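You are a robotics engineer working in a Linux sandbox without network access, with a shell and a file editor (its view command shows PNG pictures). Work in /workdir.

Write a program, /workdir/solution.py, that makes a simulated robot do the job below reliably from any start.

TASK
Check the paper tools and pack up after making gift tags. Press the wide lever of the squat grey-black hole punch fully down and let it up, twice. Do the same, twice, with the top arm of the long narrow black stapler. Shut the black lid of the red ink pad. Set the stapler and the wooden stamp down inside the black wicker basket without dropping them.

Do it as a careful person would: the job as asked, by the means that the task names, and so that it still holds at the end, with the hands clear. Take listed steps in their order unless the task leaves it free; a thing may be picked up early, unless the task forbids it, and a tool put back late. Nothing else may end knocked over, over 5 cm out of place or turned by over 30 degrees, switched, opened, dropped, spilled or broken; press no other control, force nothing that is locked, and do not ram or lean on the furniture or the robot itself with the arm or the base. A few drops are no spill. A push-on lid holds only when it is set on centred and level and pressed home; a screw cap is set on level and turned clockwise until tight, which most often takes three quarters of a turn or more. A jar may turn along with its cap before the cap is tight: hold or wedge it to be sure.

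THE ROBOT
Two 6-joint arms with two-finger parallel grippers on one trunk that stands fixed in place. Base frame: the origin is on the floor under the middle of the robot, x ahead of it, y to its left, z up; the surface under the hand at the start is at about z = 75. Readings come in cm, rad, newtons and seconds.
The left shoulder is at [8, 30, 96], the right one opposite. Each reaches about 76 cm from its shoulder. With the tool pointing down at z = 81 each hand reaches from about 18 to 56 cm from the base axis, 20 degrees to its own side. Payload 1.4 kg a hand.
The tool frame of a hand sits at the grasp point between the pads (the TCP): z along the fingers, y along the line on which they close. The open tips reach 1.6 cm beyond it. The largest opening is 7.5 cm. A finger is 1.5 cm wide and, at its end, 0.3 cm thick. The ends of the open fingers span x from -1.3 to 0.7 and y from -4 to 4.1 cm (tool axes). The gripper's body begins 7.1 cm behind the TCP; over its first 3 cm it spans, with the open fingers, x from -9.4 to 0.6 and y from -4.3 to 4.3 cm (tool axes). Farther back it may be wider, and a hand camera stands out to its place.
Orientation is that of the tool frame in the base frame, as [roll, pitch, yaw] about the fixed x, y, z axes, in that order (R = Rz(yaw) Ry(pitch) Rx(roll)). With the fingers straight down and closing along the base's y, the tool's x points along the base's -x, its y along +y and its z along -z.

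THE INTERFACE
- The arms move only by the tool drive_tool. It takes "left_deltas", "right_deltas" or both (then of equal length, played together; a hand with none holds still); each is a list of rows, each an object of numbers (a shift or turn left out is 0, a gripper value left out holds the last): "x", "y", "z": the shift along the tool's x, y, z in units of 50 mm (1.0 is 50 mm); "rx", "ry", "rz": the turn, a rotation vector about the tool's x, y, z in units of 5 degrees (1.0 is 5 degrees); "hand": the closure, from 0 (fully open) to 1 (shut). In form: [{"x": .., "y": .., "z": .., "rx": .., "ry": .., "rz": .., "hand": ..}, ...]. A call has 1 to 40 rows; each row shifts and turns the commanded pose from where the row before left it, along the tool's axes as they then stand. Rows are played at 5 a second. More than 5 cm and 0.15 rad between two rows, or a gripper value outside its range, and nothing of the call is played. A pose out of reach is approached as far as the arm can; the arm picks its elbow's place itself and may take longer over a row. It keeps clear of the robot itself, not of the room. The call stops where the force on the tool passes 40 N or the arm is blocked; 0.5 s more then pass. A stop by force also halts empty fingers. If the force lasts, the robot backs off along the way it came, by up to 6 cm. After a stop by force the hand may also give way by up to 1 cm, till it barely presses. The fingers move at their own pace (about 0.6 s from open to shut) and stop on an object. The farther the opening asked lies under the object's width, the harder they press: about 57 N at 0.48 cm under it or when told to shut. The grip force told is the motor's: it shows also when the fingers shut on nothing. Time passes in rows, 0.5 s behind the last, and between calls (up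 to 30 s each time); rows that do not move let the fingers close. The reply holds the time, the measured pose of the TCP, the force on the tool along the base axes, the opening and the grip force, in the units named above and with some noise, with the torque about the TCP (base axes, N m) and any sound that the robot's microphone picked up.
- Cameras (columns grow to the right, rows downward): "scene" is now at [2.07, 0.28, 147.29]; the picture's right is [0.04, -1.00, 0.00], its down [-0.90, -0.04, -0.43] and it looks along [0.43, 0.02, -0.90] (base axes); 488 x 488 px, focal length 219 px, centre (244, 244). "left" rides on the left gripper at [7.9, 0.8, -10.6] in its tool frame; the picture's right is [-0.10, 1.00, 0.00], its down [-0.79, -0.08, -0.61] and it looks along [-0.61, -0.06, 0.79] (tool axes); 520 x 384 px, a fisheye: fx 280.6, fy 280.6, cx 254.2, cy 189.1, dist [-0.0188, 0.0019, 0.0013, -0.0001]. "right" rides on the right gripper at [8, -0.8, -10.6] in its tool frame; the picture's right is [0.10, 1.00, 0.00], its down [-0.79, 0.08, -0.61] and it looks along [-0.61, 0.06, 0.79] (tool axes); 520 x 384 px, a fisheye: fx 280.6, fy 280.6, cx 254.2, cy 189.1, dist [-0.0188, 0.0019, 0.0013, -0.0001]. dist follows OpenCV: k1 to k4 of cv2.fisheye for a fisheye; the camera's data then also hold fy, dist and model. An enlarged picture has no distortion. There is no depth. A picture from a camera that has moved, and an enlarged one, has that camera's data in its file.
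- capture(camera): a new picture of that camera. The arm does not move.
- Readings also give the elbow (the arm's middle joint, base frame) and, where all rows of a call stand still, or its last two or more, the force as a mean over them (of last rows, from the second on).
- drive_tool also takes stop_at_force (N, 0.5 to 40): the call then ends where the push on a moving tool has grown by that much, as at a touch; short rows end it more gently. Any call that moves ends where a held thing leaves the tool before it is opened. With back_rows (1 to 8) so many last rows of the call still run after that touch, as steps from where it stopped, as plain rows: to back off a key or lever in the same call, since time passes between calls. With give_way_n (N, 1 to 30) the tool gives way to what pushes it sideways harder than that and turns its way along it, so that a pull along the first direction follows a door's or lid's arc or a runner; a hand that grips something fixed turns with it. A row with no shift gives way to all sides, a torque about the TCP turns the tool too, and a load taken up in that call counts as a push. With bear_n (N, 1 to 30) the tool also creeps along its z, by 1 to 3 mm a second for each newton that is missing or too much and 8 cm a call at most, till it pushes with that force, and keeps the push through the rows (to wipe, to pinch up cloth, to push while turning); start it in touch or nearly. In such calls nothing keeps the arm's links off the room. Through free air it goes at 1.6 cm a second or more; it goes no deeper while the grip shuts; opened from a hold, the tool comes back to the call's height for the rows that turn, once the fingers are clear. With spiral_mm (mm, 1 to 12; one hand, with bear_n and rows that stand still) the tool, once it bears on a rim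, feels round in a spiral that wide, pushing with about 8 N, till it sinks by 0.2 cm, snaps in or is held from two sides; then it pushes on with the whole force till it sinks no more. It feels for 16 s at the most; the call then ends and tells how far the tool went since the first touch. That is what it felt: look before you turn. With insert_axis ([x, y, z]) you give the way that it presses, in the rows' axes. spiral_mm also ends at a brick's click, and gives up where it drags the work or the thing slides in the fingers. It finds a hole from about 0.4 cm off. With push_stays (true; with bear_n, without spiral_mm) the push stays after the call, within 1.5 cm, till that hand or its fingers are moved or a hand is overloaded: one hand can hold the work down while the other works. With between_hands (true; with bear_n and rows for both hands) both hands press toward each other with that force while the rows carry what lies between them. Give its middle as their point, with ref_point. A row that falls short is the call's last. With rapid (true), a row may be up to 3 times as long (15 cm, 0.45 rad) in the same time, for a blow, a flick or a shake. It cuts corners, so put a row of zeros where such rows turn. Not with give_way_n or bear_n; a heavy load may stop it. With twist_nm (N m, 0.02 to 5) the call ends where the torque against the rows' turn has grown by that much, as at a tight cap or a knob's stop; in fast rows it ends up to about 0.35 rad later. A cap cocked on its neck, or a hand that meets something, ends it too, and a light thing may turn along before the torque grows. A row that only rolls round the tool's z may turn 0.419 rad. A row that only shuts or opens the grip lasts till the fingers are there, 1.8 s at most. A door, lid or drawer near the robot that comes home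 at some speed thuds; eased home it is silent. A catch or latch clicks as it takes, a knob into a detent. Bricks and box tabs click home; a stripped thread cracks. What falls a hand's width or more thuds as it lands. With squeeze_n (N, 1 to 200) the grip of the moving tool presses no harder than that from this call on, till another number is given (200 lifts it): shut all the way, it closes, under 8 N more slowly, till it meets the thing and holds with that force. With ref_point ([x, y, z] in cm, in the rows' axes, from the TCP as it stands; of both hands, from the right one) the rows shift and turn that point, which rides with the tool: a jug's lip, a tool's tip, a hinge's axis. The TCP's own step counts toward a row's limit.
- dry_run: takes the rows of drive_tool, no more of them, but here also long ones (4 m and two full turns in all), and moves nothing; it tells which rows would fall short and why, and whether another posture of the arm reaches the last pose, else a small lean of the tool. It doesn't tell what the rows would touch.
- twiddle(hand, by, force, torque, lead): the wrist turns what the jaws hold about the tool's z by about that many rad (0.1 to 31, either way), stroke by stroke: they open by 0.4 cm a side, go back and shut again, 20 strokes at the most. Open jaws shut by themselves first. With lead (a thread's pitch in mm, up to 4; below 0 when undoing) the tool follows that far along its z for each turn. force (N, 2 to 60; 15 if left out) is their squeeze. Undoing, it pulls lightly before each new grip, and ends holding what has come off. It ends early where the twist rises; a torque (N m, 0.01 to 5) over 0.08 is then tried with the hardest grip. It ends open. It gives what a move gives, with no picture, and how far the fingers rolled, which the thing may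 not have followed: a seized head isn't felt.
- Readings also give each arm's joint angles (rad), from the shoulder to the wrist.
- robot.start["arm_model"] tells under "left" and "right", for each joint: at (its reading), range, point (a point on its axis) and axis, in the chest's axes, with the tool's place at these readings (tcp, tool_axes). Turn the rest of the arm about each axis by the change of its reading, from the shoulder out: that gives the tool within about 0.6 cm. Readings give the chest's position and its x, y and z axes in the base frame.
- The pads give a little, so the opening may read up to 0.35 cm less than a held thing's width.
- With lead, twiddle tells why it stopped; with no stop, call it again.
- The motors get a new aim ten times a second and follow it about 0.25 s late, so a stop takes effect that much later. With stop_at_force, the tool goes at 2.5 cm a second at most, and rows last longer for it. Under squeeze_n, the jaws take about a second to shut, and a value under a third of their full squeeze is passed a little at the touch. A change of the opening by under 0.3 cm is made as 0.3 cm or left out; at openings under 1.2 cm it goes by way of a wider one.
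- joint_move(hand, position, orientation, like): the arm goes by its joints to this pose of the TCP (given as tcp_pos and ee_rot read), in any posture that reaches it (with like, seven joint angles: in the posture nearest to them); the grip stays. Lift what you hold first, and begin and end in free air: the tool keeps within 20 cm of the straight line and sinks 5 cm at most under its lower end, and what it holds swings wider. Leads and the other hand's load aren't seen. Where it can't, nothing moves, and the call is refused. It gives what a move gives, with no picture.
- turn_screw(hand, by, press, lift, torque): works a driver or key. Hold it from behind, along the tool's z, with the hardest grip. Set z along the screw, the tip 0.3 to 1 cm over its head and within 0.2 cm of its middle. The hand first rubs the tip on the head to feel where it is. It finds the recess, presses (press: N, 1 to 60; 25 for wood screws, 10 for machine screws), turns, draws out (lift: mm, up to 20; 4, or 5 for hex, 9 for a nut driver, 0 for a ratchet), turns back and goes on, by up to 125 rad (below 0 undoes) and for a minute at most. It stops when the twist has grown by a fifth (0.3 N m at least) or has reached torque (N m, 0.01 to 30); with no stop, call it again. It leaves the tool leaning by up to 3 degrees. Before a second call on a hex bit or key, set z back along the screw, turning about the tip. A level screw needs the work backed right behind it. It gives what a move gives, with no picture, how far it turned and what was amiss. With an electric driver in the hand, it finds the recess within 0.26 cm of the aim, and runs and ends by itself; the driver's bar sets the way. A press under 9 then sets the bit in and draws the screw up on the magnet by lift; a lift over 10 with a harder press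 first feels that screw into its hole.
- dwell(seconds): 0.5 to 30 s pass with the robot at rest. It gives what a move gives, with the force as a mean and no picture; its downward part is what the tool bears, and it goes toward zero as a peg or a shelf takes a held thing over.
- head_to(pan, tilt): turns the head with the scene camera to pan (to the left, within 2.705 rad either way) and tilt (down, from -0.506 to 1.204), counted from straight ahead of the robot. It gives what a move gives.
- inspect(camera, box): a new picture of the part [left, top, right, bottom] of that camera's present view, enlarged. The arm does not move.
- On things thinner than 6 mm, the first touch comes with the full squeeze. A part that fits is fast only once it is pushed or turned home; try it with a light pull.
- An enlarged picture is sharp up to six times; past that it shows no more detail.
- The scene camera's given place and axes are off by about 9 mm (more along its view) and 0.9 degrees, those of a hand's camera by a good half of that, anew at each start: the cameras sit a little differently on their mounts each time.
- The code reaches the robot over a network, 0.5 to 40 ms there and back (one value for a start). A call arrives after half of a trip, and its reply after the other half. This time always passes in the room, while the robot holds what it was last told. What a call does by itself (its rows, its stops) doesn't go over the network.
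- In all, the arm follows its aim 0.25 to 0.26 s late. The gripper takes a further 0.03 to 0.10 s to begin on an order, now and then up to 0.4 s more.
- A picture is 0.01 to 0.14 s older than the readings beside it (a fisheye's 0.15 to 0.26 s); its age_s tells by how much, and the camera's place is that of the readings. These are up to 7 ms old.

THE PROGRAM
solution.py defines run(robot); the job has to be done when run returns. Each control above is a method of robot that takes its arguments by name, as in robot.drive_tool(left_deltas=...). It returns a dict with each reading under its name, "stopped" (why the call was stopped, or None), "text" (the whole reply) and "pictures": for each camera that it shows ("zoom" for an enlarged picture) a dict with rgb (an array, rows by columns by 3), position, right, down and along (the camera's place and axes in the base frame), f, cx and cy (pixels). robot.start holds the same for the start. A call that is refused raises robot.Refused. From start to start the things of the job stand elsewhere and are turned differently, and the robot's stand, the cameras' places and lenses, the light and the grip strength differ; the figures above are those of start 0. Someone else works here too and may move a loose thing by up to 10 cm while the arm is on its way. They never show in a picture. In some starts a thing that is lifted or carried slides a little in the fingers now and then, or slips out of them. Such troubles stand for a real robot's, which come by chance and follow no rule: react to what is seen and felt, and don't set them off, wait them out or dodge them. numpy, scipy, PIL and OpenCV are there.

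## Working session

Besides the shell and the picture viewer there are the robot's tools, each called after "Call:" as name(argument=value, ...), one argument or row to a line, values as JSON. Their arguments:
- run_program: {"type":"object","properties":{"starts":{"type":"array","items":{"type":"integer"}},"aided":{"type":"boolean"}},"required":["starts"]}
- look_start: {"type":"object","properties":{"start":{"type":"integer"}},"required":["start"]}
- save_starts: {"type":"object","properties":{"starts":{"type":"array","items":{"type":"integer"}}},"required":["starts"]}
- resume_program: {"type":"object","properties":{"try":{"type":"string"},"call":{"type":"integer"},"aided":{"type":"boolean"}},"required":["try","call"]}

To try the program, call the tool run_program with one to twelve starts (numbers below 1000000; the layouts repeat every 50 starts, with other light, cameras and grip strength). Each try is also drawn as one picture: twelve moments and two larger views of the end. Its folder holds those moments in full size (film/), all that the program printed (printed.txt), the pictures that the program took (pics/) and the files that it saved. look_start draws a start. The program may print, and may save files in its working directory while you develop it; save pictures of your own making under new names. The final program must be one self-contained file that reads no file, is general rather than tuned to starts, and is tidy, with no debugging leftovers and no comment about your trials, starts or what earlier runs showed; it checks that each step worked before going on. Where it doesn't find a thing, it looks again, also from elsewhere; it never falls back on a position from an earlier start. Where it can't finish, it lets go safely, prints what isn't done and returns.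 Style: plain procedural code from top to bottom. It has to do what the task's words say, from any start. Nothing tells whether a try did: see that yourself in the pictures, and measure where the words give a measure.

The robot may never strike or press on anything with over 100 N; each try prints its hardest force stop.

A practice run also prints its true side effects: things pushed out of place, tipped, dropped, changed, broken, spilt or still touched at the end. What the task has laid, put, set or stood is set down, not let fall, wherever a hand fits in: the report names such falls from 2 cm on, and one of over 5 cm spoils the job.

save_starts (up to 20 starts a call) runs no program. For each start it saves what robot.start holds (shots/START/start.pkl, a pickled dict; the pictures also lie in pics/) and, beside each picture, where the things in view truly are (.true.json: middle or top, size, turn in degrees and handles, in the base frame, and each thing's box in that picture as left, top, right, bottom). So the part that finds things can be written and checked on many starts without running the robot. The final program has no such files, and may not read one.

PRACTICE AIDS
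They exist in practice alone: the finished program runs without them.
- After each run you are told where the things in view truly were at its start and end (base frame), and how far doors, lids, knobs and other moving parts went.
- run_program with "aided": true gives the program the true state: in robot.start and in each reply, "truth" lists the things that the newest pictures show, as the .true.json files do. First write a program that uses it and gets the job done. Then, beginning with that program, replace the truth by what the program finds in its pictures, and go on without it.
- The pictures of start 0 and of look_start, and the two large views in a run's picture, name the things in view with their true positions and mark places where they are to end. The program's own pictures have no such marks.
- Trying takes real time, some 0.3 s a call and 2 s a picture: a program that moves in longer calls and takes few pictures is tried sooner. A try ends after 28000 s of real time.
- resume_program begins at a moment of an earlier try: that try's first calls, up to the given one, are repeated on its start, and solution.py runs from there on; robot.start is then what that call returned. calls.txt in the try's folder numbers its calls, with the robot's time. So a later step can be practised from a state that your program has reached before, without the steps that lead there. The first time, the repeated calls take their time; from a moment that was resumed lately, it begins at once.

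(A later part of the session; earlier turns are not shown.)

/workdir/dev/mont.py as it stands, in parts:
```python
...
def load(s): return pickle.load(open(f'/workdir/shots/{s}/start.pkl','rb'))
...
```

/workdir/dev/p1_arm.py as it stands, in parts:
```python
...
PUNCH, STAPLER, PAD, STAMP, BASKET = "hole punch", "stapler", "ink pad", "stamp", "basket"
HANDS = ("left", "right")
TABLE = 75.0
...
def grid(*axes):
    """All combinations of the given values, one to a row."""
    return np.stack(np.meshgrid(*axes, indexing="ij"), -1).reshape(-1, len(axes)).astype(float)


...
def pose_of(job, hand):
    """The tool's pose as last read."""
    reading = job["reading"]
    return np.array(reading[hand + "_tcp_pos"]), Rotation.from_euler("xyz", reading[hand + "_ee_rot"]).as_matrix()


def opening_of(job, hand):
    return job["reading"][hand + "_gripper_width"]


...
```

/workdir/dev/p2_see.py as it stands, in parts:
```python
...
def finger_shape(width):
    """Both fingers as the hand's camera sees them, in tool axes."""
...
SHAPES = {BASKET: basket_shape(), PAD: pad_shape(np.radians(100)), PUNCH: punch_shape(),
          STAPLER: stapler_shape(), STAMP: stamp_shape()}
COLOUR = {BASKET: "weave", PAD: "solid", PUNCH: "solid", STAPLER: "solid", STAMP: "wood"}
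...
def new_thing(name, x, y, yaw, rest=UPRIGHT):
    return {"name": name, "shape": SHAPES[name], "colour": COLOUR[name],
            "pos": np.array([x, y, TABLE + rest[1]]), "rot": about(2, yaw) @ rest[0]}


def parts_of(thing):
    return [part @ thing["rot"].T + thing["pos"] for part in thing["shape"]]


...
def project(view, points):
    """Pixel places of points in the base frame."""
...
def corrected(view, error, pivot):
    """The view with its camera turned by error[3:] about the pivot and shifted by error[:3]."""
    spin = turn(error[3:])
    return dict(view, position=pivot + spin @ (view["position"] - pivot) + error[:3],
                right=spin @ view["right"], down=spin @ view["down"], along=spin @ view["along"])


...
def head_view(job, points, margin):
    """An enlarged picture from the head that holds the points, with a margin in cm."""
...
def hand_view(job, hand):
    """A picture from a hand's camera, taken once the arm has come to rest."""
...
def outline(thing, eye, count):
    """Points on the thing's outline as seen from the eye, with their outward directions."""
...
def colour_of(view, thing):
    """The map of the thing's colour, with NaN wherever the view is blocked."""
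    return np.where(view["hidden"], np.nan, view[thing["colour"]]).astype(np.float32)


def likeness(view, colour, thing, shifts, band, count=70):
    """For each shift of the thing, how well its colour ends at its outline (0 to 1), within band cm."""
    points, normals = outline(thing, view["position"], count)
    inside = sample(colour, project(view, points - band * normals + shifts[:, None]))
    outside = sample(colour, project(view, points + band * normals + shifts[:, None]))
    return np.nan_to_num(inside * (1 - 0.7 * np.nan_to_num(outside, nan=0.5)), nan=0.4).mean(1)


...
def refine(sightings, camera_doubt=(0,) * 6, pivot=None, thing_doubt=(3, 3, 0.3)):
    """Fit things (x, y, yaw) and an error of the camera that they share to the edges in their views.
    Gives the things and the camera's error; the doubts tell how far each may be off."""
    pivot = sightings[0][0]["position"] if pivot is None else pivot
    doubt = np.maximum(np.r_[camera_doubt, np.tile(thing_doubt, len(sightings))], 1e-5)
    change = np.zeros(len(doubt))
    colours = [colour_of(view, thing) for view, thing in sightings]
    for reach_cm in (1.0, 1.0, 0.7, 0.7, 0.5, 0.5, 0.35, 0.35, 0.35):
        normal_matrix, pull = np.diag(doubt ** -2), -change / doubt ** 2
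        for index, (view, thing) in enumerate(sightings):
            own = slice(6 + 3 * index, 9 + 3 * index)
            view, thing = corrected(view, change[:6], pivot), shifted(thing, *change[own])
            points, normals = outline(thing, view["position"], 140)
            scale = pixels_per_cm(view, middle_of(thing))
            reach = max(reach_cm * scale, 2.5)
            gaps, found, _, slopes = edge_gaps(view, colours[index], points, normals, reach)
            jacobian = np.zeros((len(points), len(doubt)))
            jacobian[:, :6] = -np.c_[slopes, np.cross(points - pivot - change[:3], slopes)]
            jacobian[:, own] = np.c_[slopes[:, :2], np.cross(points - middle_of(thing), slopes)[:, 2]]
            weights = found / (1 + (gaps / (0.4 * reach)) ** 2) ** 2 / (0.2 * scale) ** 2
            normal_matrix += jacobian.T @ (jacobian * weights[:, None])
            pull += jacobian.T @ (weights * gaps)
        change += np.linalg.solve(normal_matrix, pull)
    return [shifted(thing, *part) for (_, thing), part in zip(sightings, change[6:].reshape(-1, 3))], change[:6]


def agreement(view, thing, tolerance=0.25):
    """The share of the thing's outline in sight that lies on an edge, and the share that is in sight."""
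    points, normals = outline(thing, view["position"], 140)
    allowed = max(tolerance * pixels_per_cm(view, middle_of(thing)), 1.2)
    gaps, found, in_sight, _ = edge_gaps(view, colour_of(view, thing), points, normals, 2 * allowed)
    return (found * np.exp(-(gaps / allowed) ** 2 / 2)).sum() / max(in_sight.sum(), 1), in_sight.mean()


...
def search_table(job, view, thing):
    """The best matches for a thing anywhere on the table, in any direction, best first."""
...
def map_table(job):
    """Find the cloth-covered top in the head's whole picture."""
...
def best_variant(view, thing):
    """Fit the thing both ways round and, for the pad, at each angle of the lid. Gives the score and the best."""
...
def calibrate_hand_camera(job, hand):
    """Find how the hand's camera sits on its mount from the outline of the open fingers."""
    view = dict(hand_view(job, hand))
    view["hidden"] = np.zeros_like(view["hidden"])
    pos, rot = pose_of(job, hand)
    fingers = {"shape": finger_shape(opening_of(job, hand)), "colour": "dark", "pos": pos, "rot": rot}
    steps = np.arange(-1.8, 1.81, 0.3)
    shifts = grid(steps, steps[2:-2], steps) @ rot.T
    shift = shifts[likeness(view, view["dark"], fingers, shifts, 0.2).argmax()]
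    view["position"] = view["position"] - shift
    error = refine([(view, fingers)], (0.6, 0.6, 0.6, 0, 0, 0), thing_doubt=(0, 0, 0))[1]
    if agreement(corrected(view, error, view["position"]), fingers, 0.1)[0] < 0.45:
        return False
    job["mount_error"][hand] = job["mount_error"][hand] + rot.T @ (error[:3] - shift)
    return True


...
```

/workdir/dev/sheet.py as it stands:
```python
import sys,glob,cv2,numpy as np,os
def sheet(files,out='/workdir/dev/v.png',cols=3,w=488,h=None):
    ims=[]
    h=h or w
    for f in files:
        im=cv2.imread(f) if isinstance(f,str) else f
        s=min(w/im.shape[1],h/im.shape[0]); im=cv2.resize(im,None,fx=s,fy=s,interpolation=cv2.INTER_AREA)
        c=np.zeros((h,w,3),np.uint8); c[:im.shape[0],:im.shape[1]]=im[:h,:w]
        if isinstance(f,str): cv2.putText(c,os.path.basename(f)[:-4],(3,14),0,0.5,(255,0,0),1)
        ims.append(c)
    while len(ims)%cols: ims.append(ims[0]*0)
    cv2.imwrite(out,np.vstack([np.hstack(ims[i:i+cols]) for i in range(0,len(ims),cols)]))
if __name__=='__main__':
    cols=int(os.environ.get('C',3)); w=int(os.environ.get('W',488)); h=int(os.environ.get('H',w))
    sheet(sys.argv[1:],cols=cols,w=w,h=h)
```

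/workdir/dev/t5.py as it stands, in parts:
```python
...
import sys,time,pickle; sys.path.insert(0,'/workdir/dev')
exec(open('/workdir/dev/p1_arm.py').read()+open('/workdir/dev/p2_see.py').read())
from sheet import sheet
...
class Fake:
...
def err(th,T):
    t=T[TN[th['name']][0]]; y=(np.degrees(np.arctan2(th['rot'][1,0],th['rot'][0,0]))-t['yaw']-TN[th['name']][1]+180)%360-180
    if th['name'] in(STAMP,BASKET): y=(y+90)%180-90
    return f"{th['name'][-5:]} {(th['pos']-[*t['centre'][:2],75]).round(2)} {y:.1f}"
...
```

```bash
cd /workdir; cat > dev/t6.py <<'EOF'
src=open('/workdir/dev/t5.py').read().split('ims=[]')[0]
exec(src)
ims=[]
for s in (1,4):
    L=pickle.load(open(f'/workdir/runs/008_start{s}/log.pkl','rb')); T=L[-1][2]; rb=Fake(L)
    job=dict(robot=rb,reading=L[0][3],head_picture=L[0][2],head_error=np.zeros(6),things={},packed={},load={h:np.zeros((0,4)) for h in HANDS},mount_error={h:np.zeros(3) for h in HANDS},aim={})
    map_table(job)
    view = head_view(job, grid([26, 84], [-46, 60], [TABLE]), 0)
    r=search_table(job,view,new_thing(BASKET,0,0,0))
    print([(round(a,2),err(t,T)) for a,t in r])
    t=T['boo basket']; th=new_thing(BASKET,*t['centre'][:2],np.radians(t['yaw']))
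    print('truth like',likeness(view,colour_of(view,th),th,np.zeros((1,3)),1.3), agreement(view,th))
    def draw(view,th):
        im=view['rgb'][...,::-1].copy(); im[view['hidden']]//=2
        p,n=outline(th,view['position'],140)
        for q in project(view,p): cv2.circle(im,tuple(q.astype(int).tolist()),1,(0,0,255),-1)
        return im
    ims+=[draw(view,th),np.dstack([view['weave']*255]*3).astype(np.uint8)]
    close=head_view(job,np.vstack(parts_of(th)),3.5)
    sc,t2=best_variant(close,th); print(sc,err(t2,T),agreement(close,t2))
    ims+=[draw(close,t2),np.dstack([close['weave']*255]*3).astype(np.uint8)]
sheet(ims,cols=4,w=400)
EOF
python3 dev/t6.py
```

```text
[(np.float32(0.91), 'asket [-1.7 -2.3  0. ] 3.0'), (np.float32(0.58), 'asket [-0.1  2.5  0. ] -3.0'), (np.float32(0.5), 'asket [4.7 0.9 0. ] -87.0')]
truth like [0.5319761] (np.float64(0.027433803671074748), np.float64(1.0))
0.5394599453311222 asket [-1.63 -1.23  0.  ] -0.6 (np.float64(0.5394599453311222), np.float64(1.0))
[(np.float32(1.0), 'asket [1.6 2.9 0. ] 1.0'), (np.float32(0.53), 'asket [6.4 7.7 0. ] -89.0'), (np.float32(0.53), 'asket [8.  2.9 0. ] 1.0')]
truth like [0.30970687] (np.float64(0.06050653134093516), np.float64(1.0))
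0.49701692969148237 asket [1.13 2.38 0.  ] 0.8 (np.float64(0.49701692969148237), np.float64(1.0))
```

View /workdir/dev/v.png

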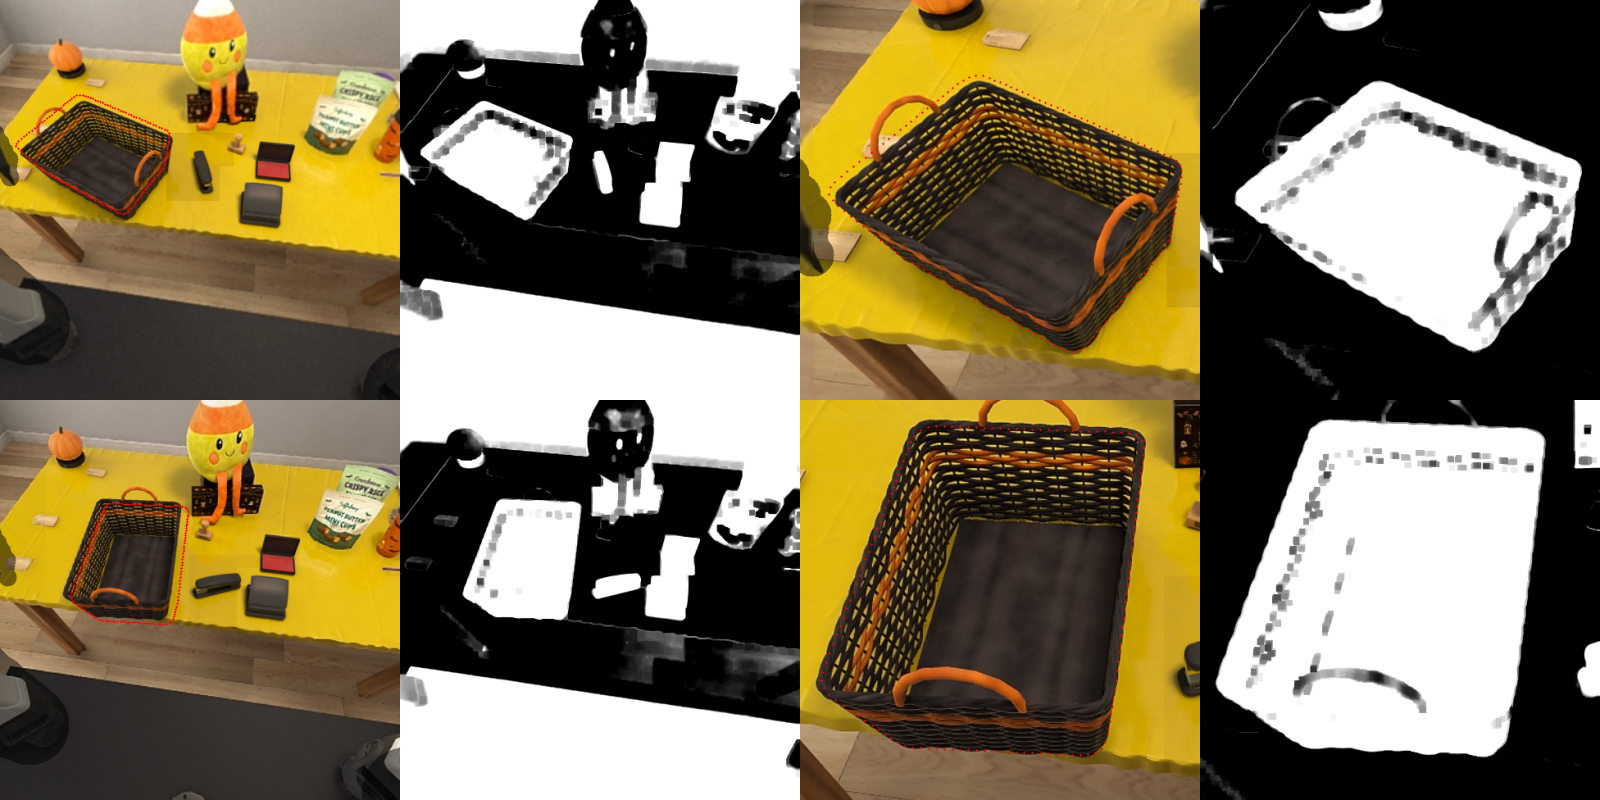

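```bash
cd /workdir; python3 - <<'EOF'
s=open('dev/p2_see.py').read()
s=s.replace('''    return {"name": name, "shape": SHAPES[name], "colour": COLOUR[name],
''','''    return {"name": name, "shape": SHAPES[name], "colour": COLOUR[name], "slack": 2.5 if name == BASKET else 1,
''')
s=s.replace("reach = max(reach_cm * scale, 2.5)",'reach = max(reach_cm * thing["slack"] * scale, 2.5)')
s=s.replace("/ (0.2 * scale) ** 2",'/ (0.2 * thing["slack"] * scale) ** 2')
s=s.replace("allowed = max(tolerance * pixels",'allowed = max(tolerance * thing["slack"] * pixels')
s=s.replace('"colour": "dark", "pos": pos','"colour": "dark", "slack": 1, "pos": pos')
open('dev/p2_see.py','w').write(s)
EOF
time python3 dev/t5.py
```

```text
1 5.0 9 [-0.    -0.     0.928  0.009 -0.001 -0.   ] 98.0 asket [-0.92 -0.32  0.  ] 0.1|k pad [-0.2  -0.45  0.  ] 0.2|punch [-0.45 -0.53  0.  ] 0.5|apler [-0.65 -0.37  0.  ] -0.1|stamp [-0.56 -0.31  0.  ] 1.1
    cal False [0. 0. 0.]
    right punch [ 0.91  1.49 -0.08] -2.5
    cal True [ 1.19 -0.37 -0.71]
    right k pad [-0.11  0.49  0.48] -3.6
    right stamp [0.16 0.8  0.38] -1.2
    cal False [0. 0. 0.]
    left apler [ 0.41 -1.11  0.18] -2.9
3 4.4 9 [ 0.     0.     0.13  -0.011  0.005  0.   ] 104.0 asket [-0.34  0.02  0.  ] 0.2|k pad [-0.03 -0.2   0.  ] -0.3|punch [ 0.09 -0.32  0.  ] 0.3|apler [-0.06 -0.14  0.  ] 0.0|stamp [ 0.07 -0.09  0.  ] 0.7
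    cal False [0. 0. 0.]
    right punch [ 1.21  0.62 -0.78] 0.8
    cal False [0. 0. 0.]
    right k pad [ 1.78 -0.12 -0.5 ] 1.6
    cal False [0. 0. 0.]
    right apler [ 0.61 -0.18 -0.88] 1.8
    cal False [0. 0. 0.]
    right stamp [ 2.42  0.64 -0.89] 0.9
    cal False [0. 0. 0.]
    right stamp [ 1.    0.29 -0.31] 1.7
4 3.1 6 [ 0.     0.    -0.092 -0.02   0.007  0.   ] 104.0 asket [0.35 1.07 0.  ] 0.9|k pad [1.05 1.03 0.  ] 0.2|punch [1.   0.83 0.  ] 0.8|apler [0.79 0.95 0.  ] 0.8|stamp [0.83 1.27 0.  ] 1.5
    cal False [0. 0. 0.]
    right punch [-0.62 -0.04  0.63] -0.4
    cal True [-0.15  0.13  0.6 ]
    right k pad [ 0.07  0.08 -0.08] -0.3
    cal False [0. 0. 0.]
    left apler [-0.67  0.58  0.46] -1.1
6 3.3 6 [-0.     0.     0.943 -0.018  0.005  0.   ] 98.0 asket [ 0.59 -1.49  0.  ] -0.5|k pad [ 1.26 -2.36  0.  ] -0.2|punch [ 0.86 -2.21  0.  ] -0.3|apler [ 0.46 -1.85  0.  ] -0.7|stamp [ 0.87 -2.04  0.  ] -0.5
    cal False [0. 0. 0.]
    right punch [-0.34 -1.    0.3 ] 3.2
    cal False [0. 0. 0.]
    right k pad [ 0.16  0.06 -0.13] -0.2
    cal False [0. 0. 0.]
    right apler [0.49 0.06 0.13] 3.1
    cal False [0. 0. 0.]
    right stamp [-0.4  -1.14  0.22] 0.4
    cal False [0. 0. 0.]
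    left apler [ 0.14 -2.24 -0.11] -3.3
8 5.4 9 [-0.     0.    -0.092 -0.021 -0.004  0.   ] 98.0 asket [-1.22  0.42  0.  ] 0.3|k pad [-0.21  0.27  0.  ] 0.5|punch [-0.4  0.1  0. ] 0.7|apler [-0.84  0.32  0.  ] 0.6|stamp [-0.8   0.52  0.  ] 1.3
    cal False [0. 0. 0.]
    right punch [-1.32 -0.38  0.64] 0.5
    cal True [-1.2  -0.36  0.61]
    right k pad [-0.    0.41  0.08] -0.7
    right apler [-0.05  0.14  0.51] 0.5
    right stamp [ 0.03 -0.27  0.3 ] 1.4
    right stamp [-0.02 -0.07  0.29] 1.8
    cal True [-0.36 -0.19  0.25]
    left apler [-0.72 -0.94  0.25] -1.3
12 3.4 6 [ 0.     0.     0.404 -0.009  0.006  0.   ] 98.0 asket [ 0.15 -1.03  0.  ] -0.0|k pad [ 0.74 -1.65  0.  ] -0.0|punch [ 0.54 -1.52  0.  ] -0.2|apler [ 0.14 -1.35  0.  ] 0.7|stamp [ 0.37 -1.33  0.  ] -0.2
    cal False [0. 0. 0.]
    right punch [ 0.56 -0.16 -0.63] -3.7
    cal False [0. 0. 0.]
    right k pad [ 1.44 -0.27 -0.25] -4.5
    cal False [0. 0. 0.]
    right stamp [-0.76 -1.31 -0.15] -2.0
    cal False [0. 0. 0.]
    left apler [-1.25 -1.05 -0.74] -5.8
17 5.4 10 [-0.     0.     0.503 -0.005 -0.006  0.   ] 98.0 asket [-0.61  0.49  0.  ] 0.5|k pad [0.   0.21 0.  ] 0.3|punch [-0.23  0.08  0.  ] 0.5|apler [-0.39  0.23  0.  ] 0.2|stamp [-0.43  0.4   0.  ] 0.4
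    cal False [0. 0. 0.]
    right punch [-0.58 -0.8   0.1 ] -2.1
    cal True [0.16 0.32 0.17]
    right k pad [-0.08 -0.25 -0.34] -3.3
    right apler [-0.   -0.65  0.06] -2.8
    right stamp [ 0.75 -1.02 -0.49] -0.9
    right stamp [ 0.71 -0.77 -0.51] 0.4
    cal False [0. 0. 0.]
    left apler [-0.5   0.03  0.17] 2.3
23 5.0 10 [ 0.     0.    -0.185 -0.019  0.011  0.   ] 104.0 asket [-0.09 -1.18  0.  ] -0.5|k pad [-0.73 -1.47  0.  ] -0.8|punch [-0.5  -1.34  0.  ] -0.5|apler [-0.45 -1.14  0.  ] -1.2|stamp [-0.31 -1.39  0.  ] -1.0
    cal True [-0.08  0.42 -0.55]
    right punch [-0.15  0.04  0.15] 0.9
    right k pad [ 0.13  0.08 -0.08] 0.5
    right apler [-0.05  0.49  0.23] 0.3
    right stamp [0.07 0.   0.45] 1.5
    cal False [0. 0. 0.]
    left apler [0.29 0.6  0.11] -3.4
real	0m42.560s
user	0m42.034s
sys	0m0.514s
```

```bash
cd /workdir; cat > dev/t6.py <<'EOF'
src=open('/workdir/dev/t5.py').read().split('ims=[]')[0]
exec(src)
ims=[]
for s in (1,3,6,12):
    L=pickle.load(open(f'/workdir/runs/008_start{s}/log.pkl','rb')); T=L[-1][2]; rb=Fake(L)
    job=dict(robot=rb,reading=L[0][3],head_picture=L[0][2],head_error=np.zeros(6),things={},packed={},load={h:np.zeros((0,4)) for h in HANDS},mount_error={h:np.zeros(3) for h in HANDS},aim={})
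    for l in L[6:-1]:
        rb.cur=l; job['reading']=l[3]; hand=l[1]
        view = dict(hand_view(job, hand))
        view["hidden"] = np.zeros_like(view["hidden"])
        pos, rot = pose_of(job, hand)
        fingers = {"shape": finger_shape(opening_of(job, hand)), "colour": "dark", "slack":1,"pos": pos, "rot": rot}
        steps = np.arange(-1.8, 1.81, 0.3)
        shifts = grid(steps, steps[2:-2], steps) @ rot.T
        lk=likeness(view, view["dark"], fingers, shifts, 0.2)
        shift = shifts[lk.argmax()]
        view["position"] = view["position"] - shift
        error = refine([(view, fingers)], (0.6, 0.6, 0.6, 0, 0, 0), thing_doubt=(0, 0, 0))[1]
        v=corrected(view, error, view["position"])
        print(s,hand,round(lk.max(),2),np.round(agreement(v, fingers, 0.1),2),(rot.T @ (error[:3] - shift)).round(2))
        im=view['rgb'][...,::-1].copy()
        p,n=outline(fingers,v['position'],140)
        for q in project(v,p): cv2.circle(im,tuple(q.astype(int).tolist()),1,(0,0,255),-1)
        if l is L[7]: ims+=[im,np.dstack([view['dark']*255]*3).astype(np.uint8)]
sheet(ims,cols=4,w=420,h=310)
EOF
python3 dev/t6.py
```

```text
1 right 0.54 [0.34 1.  ] [ 1.16 -0.4  -0.71]
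1 right 0.67 [0.5 1. ] [ 1.19 -0.37 -0.71]
1 right 0.56 [0.39 1.  ] [ 1.11 -0.39 -0.7 ]
1 left 0.6 [0.43 1.  ] [-0.04  0.3   0.1 ]
3 right 0.58 [0.38 1.  ] [ 0.23 -0.21 -1.81]
3 right 0.55 [0.37 1.  ] [ 0.3  -0.19 -1.68]
3 right 0.57 [0.41 1.  ] [ 0.15 -0.21 -1.68]
3 right 0.61 [0.39 1.  ] [ 0.27 -0.21 -1.75]
3 right 0.58 [0.38 1.  ] [ 0.17 -0.2  -1.81]
6 right 0.64 [0.44 1.  ] [-0.38  0.28  0.58]
6 right 0.64 [0.41 1.  ] [-0.32  0.3   0.58]
6 right 0.54 [0.28 0.99] [-0.59  0.23  1.18]
6 right 0.64 [0.41 1.  ] [-0.36  0.34  0.54]
6 left 0.6 [0.42 1.  ] [ 0.11  0.39 -0.16]
12 right 0.45 [0.17 1.  ] [-0.19  0.22  0.71]
12 right 0.55 [0.32 1.  ] [0.12 0.34 0.12]
12 right 0.53 [0.23 1.  ] [0.13 0.33 0.03]
12 left 0.6 [0.37 1.  ] [-0.02  0.19 -0.82]
```

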